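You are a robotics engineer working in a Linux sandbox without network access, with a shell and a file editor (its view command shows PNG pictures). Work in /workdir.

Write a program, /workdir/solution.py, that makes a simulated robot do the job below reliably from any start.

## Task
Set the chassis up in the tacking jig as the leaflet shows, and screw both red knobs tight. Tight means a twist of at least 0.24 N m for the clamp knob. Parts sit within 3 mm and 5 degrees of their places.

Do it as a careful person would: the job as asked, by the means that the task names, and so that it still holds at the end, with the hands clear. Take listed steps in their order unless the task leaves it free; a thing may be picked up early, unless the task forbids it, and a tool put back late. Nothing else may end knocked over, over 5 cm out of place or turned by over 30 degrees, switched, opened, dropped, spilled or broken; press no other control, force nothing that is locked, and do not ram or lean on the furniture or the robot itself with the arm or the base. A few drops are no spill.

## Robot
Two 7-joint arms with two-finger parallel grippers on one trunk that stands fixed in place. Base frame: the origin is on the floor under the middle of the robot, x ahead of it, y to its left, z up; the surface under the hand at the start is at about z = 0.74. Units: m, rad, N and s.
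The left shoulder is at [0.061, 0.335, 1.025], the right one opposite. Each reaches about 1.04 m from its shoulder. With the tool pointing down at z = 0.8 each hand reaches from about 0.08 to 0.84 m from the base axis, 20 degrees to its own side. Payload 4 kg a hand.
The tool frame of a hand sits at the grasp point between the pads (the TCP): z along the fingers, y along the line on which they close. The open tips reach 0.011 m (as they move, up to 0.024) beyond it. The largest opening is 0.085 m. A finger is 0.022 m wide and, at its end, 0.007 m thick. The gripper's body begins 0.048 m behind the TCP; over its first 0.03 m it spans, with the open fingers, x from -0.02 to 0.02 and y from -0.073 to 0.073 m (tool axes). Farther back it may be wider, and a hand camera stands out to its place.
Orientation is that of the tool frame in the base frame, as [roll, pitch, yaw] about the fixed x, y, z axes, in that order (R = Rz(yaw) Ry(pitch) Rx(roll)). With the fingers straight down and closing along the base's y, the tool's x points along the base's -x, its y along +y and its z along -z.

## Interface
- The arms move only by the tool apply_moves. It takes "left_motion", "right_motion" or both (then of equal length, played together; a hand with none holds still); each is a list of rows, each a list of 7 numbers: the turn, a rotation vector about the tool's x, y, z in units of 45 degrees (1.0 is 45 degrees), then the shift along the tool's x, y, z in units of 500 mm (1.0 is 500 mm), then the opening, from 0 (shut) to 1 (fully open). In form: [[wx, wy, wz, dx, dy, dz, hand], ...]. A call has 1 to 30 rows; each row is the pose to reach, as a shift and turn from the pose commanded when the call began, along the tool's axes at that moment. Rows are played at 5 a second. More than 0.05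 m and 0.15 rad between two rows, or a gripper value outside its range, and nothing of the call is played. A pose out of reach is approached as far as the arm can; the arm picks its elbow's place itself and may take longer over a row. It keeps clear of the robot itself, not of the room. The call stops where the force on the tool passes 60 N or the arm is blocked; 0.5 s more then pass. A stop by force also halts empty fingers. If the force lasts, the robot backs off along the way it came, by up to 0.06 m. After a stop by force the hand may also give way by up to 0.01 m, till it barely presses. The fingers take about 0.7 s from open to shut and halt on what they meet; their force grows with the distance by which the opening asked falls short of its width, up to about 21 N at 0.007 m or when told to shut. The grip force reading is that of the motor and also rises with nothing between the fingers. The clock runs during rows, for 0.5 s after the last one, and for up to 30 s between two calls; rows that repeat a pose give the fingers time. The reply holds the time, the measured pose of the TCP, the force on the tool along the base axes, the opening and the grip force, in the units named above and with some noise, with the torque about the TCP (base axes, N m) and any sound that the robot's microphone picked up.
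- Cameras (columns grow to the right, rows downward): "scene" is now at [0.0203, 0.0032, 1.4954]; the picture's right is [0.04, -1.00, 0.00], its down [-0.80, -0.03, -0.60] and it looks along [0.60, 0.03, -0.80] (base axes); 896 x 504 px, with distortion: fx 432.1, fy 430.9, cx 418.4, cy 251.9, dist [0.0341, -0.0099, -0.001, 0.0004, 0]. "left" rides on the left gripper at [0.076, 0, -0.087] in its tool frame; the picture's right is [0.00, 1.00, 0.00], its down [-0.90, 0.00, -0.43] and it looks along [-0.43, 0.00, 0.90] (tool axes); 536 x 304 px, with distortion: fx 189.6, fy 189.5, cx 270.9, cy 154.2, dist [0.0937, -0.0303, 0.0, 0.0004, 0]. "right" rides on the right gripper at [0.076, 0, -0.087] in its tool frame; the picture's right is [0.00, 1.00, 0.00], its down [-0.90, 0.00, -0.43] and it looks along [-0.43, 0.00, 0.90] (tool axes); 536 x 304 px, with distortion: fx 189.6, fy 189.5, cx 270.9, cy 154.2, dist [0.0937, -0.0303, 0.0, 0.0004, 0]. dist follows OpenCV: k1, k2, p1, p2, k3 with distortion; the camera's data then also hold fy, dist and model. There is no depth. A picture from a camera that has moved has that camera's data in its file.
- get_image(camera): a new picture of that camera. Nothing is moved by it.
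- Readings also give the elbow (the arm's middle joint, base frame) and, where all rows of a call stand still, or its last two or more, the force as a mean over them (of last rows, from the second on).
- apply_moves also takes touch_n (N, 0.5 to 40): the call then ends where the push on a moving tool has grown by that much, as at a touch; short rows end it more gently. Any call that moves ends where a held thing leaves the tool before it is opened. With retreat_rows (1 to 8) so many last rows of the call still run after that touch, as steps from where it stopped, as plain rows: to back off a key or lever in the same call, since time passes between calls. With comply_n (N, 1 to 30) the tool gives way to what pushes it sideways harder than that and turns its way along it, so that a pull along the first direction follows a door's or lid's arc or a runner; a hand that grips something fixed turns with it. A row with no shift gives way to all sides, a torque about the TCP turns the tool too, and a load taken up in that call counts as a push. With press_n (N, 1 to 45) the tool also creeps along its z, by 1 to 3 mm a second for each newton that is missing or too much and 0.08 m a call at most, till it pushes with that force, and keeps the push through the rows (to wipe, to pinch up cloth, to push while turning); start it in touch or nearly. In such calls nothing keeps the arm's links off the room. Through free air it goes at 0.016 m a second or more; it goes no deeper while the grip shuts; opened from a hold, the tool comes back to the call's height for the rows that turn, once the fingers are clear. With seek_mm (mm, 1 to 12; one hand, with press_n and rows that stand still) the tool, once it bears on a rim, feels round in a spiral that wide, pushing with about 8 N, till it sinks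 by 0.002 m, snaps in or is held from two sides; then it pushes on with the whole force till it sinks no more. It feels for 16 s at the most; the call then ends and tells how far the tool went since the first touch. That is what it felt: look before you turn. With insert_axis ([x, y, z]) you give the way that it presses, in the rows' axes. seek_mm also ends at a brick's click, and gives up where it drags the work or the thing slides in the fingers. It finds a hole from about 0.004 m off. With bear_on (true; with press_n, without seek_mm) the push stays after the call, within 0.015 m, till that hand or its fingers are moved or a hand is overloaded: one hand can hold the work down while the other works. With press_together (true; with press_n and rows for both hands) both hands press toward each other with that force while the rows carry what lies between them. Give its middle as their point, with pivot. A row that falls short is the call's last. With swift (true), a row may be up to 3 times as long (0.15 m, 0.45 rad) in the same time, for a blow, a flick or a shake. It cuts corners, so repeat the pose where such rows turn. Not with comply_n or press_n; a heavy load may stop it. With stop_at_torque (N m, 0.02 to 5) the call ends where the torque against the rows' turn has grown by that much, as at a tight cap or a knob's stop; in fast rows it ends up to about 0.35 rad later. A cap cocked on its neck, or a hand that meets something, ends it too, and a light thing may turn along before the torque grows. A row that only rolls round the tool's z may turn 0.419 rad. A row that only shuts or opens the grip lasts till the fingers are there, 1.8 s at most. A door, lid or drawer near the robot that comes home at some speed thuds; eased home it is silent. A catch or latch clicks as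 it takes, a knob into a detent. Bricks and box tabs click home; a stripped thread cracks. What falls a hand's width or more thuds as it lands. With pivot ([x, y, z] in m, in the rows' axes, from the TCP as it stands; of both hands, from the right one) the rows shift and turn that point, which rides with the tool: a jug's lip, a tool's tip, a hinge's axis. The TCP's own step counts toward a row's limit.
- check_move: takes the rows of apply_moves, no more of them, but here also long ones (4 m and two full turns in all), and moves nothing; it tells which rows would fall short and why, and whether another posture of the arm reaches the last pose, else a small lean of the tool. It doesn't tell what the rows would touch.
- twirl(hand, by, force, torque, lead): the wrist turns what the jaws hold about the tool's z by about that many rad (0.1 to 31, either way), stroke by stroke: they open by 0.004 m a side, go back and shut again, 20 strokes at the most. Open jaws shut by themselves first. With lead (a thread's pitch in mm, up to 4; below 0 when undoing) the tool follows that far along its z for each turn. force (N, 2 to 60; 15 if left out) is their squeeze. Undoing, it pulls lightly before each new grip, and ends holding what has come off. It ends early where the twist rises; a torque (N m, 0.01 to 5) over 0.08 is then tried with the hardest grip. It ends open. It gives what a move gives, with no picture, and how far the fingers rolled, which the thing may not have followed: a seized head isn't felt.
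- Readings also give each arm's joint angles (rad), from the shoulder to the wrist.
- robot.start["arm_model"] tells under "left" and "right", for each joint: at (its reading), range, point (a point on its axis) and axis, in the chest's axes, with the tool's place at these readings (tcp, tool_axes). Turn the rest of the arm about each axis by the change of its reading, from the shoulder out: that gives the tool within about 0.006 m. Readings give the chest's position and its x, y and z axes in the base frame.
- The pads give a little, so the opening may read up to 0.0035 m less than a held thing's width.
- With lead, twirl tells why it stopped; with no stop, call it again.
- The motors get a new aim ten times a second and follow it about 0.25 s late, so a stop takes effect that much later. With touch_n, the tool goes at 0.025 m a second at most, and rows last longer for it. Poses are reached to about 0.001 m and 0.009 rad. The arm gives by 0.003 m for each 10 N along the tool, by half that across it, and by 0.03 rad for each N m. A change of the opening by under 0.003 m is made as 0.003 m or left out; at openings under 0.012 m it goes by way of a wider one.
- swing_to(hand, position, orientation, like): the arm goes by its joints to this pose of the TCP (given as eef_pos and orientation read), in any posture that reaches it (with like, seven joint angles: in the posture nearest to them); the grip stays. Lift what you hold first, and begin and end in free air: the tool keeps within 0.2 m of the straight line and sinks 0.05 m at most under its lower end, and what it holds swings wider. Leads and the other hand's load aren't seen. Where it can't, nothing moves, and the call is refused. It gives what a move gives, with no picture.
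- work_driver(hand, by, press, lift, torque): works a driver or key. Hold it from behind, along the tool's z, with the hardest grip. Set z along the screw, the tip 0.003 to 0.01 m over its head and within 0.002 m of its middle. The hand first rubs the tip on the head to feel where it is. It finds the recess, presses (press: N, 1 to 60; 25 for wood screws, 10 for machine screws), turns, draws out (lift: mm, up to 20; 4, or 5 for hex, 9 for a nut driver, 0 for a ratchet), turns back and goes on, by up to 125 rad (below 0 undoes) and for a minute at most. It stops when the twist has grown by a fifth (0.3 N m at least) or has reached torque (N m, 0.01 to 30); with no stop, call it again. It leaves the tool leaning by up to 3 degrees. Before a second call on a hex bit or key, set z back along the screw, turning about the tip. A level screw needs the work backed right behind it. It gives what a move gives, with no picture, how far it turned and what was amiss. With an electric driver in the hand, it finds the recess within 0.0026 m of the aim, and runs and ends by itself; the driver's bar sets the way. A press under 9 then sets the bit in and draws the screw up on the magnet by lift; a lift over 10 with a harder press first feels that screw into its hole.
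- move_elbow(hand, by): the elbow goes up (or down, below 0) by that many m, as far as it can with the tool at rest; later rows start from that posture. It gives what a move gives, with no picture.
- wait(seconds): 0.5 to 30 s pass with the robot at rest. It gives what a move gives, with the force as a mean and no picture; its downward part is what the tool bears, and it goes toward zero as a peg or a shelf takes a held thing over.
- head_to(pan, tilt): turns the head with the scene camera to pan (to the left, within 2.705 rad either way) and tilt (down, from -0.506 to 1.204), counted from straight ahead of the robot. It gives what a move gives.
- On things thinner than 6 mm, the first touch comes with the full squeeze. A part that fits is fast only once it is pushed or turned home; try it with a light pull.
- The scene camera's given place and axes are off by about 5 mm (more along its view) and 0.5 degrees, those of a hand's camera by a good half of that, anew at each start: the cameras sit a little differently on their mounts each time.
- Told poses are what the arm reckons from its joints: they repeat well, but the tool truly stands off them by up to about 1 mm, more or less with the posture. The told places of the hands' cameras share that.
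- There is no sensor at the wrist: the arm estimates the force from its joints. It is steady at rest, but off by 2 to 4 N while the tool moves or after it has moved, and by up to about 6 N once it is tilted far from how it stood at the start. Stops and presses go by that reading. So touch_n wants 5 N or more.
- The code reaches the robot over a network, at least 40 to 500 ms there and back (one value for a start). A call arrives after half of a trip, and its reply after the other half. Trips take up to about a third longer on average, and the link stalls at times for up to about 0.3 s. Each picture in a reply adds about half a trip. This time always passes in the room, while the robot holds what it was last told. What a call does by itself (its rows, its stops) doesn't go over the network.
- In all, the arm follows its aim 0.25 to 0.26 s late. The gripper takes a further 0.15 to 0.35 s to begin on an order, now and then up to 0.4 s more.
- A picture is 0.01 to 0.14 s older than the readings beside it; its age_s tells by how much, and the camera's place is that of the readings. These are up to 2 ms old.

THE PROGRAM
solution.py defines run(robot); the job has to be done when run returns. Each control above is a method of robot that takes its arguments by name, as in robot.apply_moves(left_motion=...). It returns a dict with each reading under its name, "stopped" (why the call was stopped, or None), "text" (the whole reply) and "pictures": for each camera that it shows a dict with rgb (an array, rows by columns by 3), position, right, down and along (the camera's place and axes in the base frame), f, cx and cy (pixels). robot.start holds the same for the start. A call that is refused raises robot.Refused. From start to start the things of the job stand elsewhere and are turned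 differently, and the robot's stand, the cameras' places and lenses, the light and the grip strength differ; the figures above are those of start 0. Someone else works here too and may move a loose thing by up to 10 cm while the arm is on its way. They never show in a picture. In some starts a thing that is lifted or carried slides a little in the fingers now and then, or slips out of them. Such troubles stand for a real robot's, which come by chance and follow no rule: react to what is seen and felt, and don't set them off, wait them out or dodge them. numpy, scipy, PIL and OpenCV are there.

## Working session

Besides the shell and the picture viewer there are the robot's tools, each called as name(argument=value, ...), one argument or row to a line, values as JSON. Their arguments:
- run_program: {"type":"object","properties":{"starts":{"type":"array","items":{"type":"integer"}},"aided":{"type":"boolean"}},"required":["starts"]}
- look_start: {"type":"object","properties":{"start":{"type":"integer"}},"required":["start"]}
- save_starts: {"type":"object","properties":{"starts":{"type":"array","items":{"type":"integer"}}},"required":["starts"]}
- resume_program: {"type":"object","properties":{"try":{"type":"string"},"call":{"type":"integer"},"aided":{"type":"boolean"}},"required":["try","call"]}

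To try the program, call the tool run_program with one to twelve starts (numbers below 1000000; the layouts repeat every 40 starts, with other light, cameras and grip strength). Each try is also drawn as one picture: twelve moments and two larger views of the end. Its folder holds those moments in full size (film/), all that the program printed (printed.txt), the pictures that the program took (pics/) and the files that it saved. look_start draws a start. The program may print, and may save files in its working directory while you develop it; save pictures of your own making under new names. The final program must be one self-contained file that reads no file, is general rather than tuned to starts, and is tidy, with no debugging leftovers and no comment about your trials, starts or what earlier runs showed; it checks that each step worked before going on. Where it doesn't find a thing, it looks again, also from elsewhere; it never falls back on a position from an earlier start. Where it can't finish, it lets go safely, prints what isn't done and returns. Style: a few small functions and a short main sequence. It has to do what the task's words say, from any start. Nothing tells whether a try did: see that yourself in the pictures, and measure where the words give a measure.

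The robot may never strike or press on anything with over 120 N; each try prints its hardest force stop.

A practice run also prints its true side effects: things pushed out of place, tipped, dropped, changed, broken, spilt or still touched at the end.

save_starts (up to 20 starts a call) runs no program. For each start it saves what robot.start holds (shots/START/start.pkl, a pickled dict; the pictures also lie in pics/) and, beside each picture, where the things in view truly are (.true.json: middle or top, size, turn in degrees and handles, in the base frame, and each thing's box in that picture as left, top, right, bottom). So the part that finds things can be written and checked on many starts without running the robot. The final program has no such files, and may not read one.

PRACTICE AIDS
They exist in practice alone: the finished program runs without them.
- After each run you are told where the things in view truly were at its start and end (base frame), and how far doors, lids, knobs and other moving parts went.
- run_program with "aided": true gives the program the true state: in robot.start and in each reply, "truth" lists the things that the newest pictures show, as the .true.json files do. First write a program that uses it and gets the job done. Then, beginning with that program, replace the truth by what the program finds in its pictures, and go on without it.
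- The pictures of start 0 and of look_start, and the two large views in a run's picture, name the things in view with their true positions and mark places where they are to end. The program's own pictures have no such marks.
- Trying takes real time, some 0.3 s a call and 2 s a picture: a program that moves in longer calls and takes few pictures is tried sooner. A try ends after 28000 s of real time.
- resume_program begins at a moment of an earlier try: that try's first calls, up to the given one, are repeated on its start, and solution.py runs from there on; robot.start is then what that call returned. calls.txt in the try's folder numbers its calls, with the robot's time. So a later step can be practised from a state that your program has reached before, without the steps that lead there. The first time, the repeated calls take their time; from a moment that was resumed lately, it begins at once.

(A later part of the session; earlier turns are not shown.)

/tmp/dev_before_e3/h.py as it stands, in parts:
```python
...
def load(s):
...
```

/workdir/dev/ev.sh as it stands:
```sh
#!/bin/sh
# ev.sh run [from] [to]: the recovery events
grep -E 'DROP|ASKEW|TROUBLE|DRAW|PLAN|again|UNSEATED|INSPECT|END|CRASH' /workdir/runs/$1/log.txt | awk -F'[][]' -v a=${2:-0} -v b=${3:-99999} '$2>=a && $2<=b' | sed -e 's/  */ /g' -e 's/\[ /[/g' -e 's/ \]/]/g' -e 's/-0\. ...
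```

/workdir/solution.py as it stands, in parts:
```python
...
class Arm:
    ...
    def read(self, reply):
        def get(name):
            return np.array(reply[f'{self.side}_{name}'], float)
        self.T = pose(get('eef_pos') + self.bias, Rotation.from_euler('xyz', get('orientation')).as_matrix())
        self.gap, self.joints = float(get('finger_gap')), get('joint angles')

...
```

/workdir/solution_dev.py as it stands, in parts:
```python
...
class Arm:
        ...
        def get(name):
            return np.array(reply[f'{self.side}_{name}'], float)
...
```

```bash
cd /workdir/runs/042_start102; sed -n '118,140p' calls.txt | tr '\n' ';'; ls pics | grep png | awk -F_ '$1>164 && $1<235' | tr '\n' ' '; cat > /tmp/q.py <<'E'
import cv2,numpy as np
ims=[]
for n in ('120_left','122_left','140_left','142_left'):
    im=cv2.resize(cv2.imread(f'pics/{n}.png'),None,fx=1.4,fy=1.4,interpolation=cv2.INTER_CUBIC); cv2.putText(im,n,(4,18),0,0.6,(0,255,255),2); ims.append(im)
cv2.imwrite('/workdir/v/a.png',np.vstack([np.hstack(ims[:2]),np.hstack(ims[2:])]))
E
python /tmp/q.py; cd /workdir/dev; ls ../runs | grep -E 'start(22|62)$'; W=200 ./ev.sh 032_start62 0 60 2>/dev/null | head -12
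```

```text
118 352.6 s get_image;119 355.5 s apply_moves;120 355.9 s get_image;121 358.7 s apply_moves;122 359.1 s get_image;123 362.2 s apply_moves;124 362.5 s get_image;125 365.8 s apply_moves;126 370.9 s apply_moves;127 371.9 s apply_moves;128 372.2 s get_image;129 375.2 s apply_moves;130 375.6 s get_image;131 378.6 s apply_moves;132 379.0 s get_image;133 381.8 s apply_moves;134 382.1 s get_image;135 385.8 s apply_moves;136 386.1 s get_image;137 388.9 s apply_moves;138 389.2 s get_image;139 392.3 s apply_moves;140 392.6 s get_image;166_right.png 168_right.png 170_right.png 172_right.png 175_right.png 177_right.png 181_left.png 183_left.png 186_left.png 188_left.png 190_left.png 192_left.png 194_left.png 196_left.png 200_right.png 202_right.png 205_left.png 207_left.png 209_left.png 211_left.png 214_left.png 216_left.png 218_left.png 220_left.png 222_left.png 224_left.png 226_left.png 228_left.png 232_right.png 234_right.png 011_start22
018_start22
032_start62
[28] again boss 0.67 [-0.35 -0.19 0.55] tilt 0 2 
[28] PLAN boss left 4.08 lean [45. 45.] head 0 [0 0 9.5] swing 0 from [0.74 0 0.77] to [0.53 0 0.74] stop 174.5
[30] again bar 0.83 [-0.13 -1.16 0.66] tilt 0 2 
[30] PLAN bar left 1.35 lean [7.5 7.5] head 53 [-24. 0 6.5] swing 0 from [0.53 0.18 0.74] to [0.72 0.17 0.76] seat 204.8
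[32] seek [-0.02 0.47 0.04] [1.4 1.5 3.] stopped in row 3 (left hand): it sank and bears again, or is held from two sides; the commanded pose is now the measured one
[34] again bar 0.82 [0.91 -0.73 -0.72] tilt 0 2 
[34] PLAN bar right 1.27 lean [7.5 7.5] head 3 [-24. 0 6.5] swing 0 from [0.68 -0.43 0.74] to [0.72 0.03 0.76] seat 272.0
[36] seek [0.11 0.5 -0.21] [0.5 0 1.6] stopped in row 3 (right hand): it sank and bears again, or is held from two sides; the commanded pose is now the measured one
[38] again pin 0.66 [-0.49 0.79 0.05] tilt 0 2 
[38] PLAN pin left 0.54 lean [7.5 7.5] head 0 [0 0 14.5] swing 0 from [0.79 0.3 0.76] to [0.7 0.15 0.75] seat 346.8
[40] seek [-0.27 0.25 0.66] [2.1 1. 1.3] stopped in row 3 (left hand): it sank and bears again, or is held from two sides; the commanded pose is now the measured one
[44] again pin 0.67 [-0.08 -0.91 0.48] tilt 0 2 
```

```bash
cd /workdir && cmp solution.py dev/bak042/solution_final.py && echo identical && wc -l solution.py && python3 -c "import ast;ast.parse(open('solution.py').read());print('parses')" && grep -n -E "open\(|DBG|pickle|\.load\(|imread|imwrite|truth" solution.py | head; ls; ls -d tries/042* 2>/dev/null; ls -d */042* 2>/dev/null
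```

```text
identical
1950 solution.py
parses
dev
pics
runs
shots
solution.py
solution_dev.py
start0
v
runs/042_start100
runs/042_start101
runs/042_start102
runs/042_start103
runs/042_start117
runs/042_start137
runs/042_start91
runs/042_start93
runs/042_start96
runs/042_start99
```

View /workdir/v/a.png

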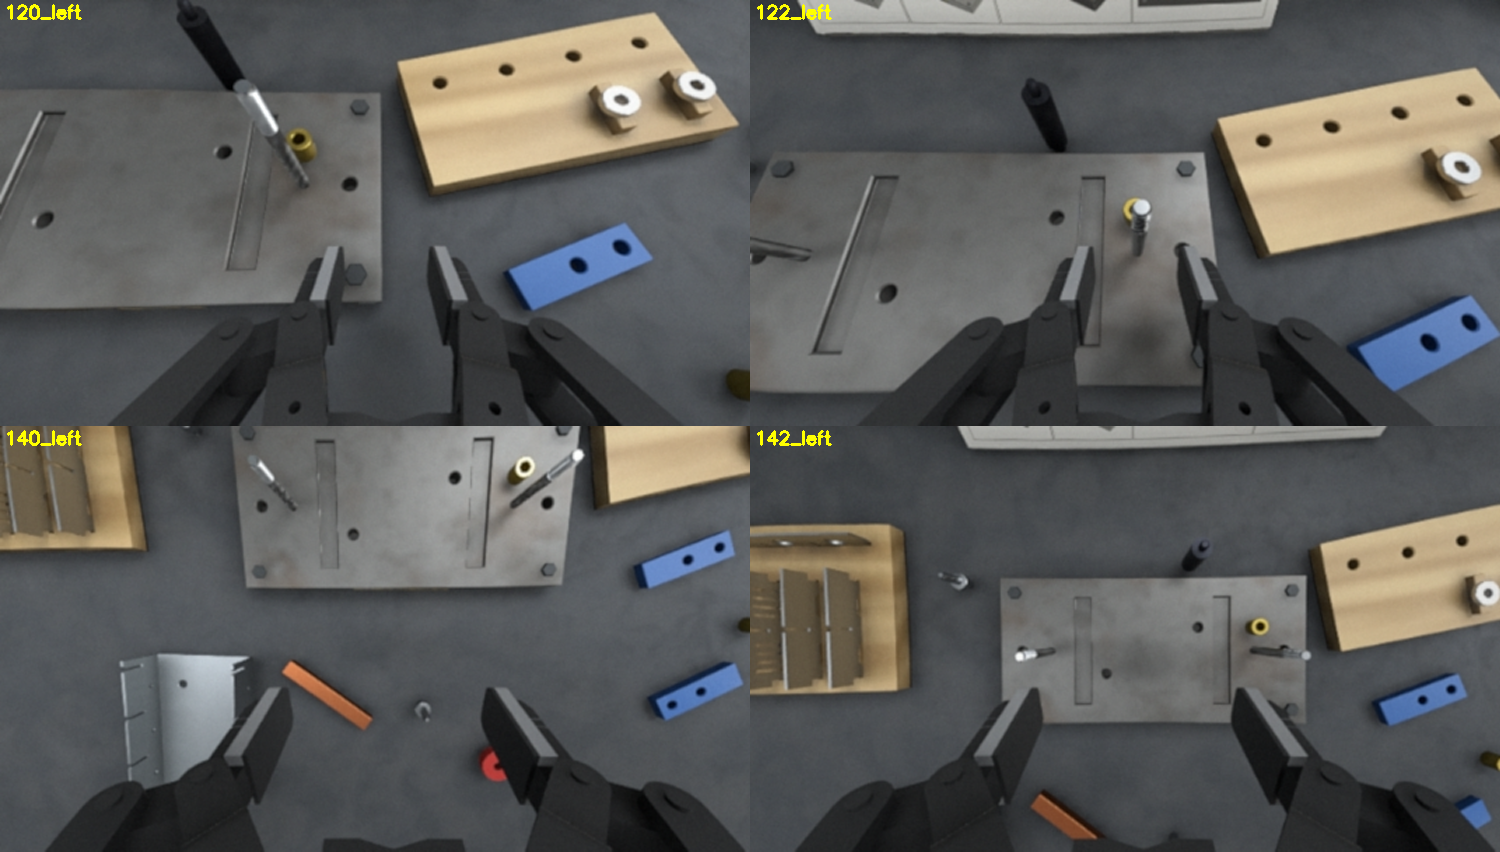

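```bash
cd /workdir/runs/042_start102 && ls && head -40 printed.txt && grep -n -i -E "stop|force" calls.txt | head -20; sed -n 110,146p calls.txt | cut -c1-260
```

```text
calls.txt
film
film.png
pics
printed.txt
solution.py
Looking again: the left arm did not get through: stopped in row 5 (left hand): the force on the tool passed its limit at 67 N (the readings are from after the stop); the commanded pose is now the measured one
Looking again: the strap slipped out of the fingers
Looking again: the washer slipped out of the fingers
The chassis is set up and both knobs are tight.
110 339.0 s get_image
111 342.1 s apply_moves
112 342.4 s get_image
113 345.2 s apply_moves
114 345.6 s get_image
115 348.5 s apply_moves
116 348.9 s get_image
117 352.3 s apply_moves
118 352.6 s get_image
119 355.5 s apply_moves
120 355.9 s get_image
121 358.7 s apply_moves
122 359.1 s get_image
123 362.2 s apply_moves
124 362.5 s get_image
125 365.8 s apply_moves
126 370.9 s apply_moves
127 371.9 s apply_moves
128 372.2 s get_image
129 375.2 s apply_moves
130 375.6 s get_image
131 378.6 s apply_moves
132 379.0 s get_image
133 381.8 s apply_moves
134 382.1 s get_image
135 385.8 s apply_moves
136 386.1 s get_image
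137 388.9 s apply_moves
138 389.2 s get_image
139 392.3 s apply_moves
140 392.6 s get_image
141 395.6 s apply_moves
142 396.0 s get_image
143 429.7 s apply_moves
144 430.1 s get_image
145 432.7 s apply_moves
146 433.0 s get_image
```

```bash
cd /workdir && for d in runs/042_start*; do echo "== $d"; cat $d/printed.txt | cut -c1-200 | head -20; done
```

```text
== runs/042_start100
Looking again: the strap is no longer where it was
The chassis is set up and both knobs are tight.
== runs/042_start101
The chassis is set up and both knobs are tight.
== runs/042_start102
Looking again: the left arm did not get through: stopped in row 5 (left hand): the force on the tool passed its limit at 67 N (the readings are from after the stop); the commanded pose is now the meas
Looking again: the strap slipped out of the fingers
Looking again: the washer slipped out of the fingers
The chassis is set up and both knobs are tight.
== runs/042_start103
The chassis is set up and both knobs are tight.
== runs/042_start117
Looking again: the bar slipped out of the fingers
The chassis is set up and both knobs are tight.
== runs/042_start137
Looking again: the fingers did not get hold of the bar
Looking again: the wall slipped out of the fingers
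Looking again: the washer slipped out of the fingers
The chassis is set up and both knobs are tight.
== runs/042_start91
Looking again: the fingers did not get hold of the pin
The chassis is set up and both knobs are tight.
== runs/042_start93
The chassis is set up and both knobs are tight.
== runs/042_start96
Looking again: the divider slipped out of the fingers
Looking again: the right arm did not get through: out of reach
The chassis is set up and both knobs are tight.
== runs/042_start99
The chassis is set up and both knobs are tight.
```

```bash
cd /workdir/runs/042_start102 && ls pics | grep -E "^1(1[89]|2[0-9]|30)_" ; python3 - <<'E'
import cv2,glob,json,numpy as np
fs=[f for f in sorted(glob.glob('pics/1[12][0-9]_*.png'))+sorted(glob.glob('pics/130_*.png')) if 120<=int(f[5:8])<=130]
ims=[]
for f in fs:
    j=json.load(open(f[:-4]+'.json'))
    print(f,np.round(j.get('position'),3),np.round(j.get('along'),2))
    if 'left' in f:
        im=cv2.imread(f); im=cv2.resize(im,(750,425)); cv2.putText(im,f[5:-4],(5,20),0,0.7,(0,255,255),2); ims.append(im)
ims=ims[-6:]
while len(ims)%2: ims.append(np.zeros_like(ims[0]))
cv2.imwrite('/workdir/v/b102.png',np.vstack([np.hstack(ims[i:i+2]) for i in range(0,len(ims),2)]))
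E
```

```text
120_left.json
120_left.png
122_left.json
122_left.png
pics/120_left.png [ 0.639 -0.058  0.921] [ 0.34  0.   -0.94]
pics/122_left.png [ 0.682 -0.003  0.935] [ 0.34  0.   -0.94]
```

View /workdir/v/b102.png

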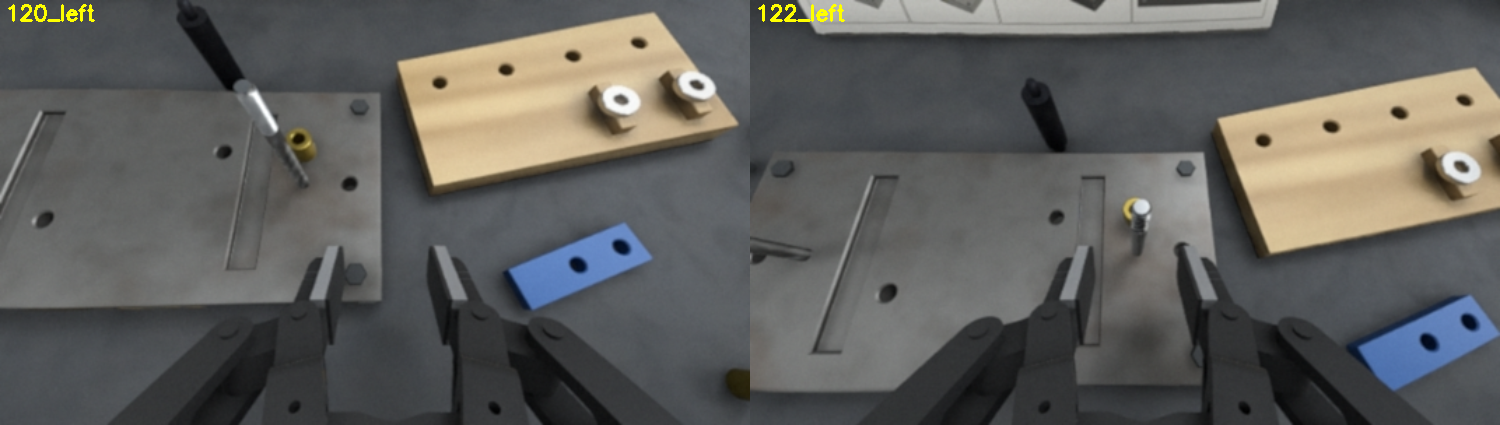

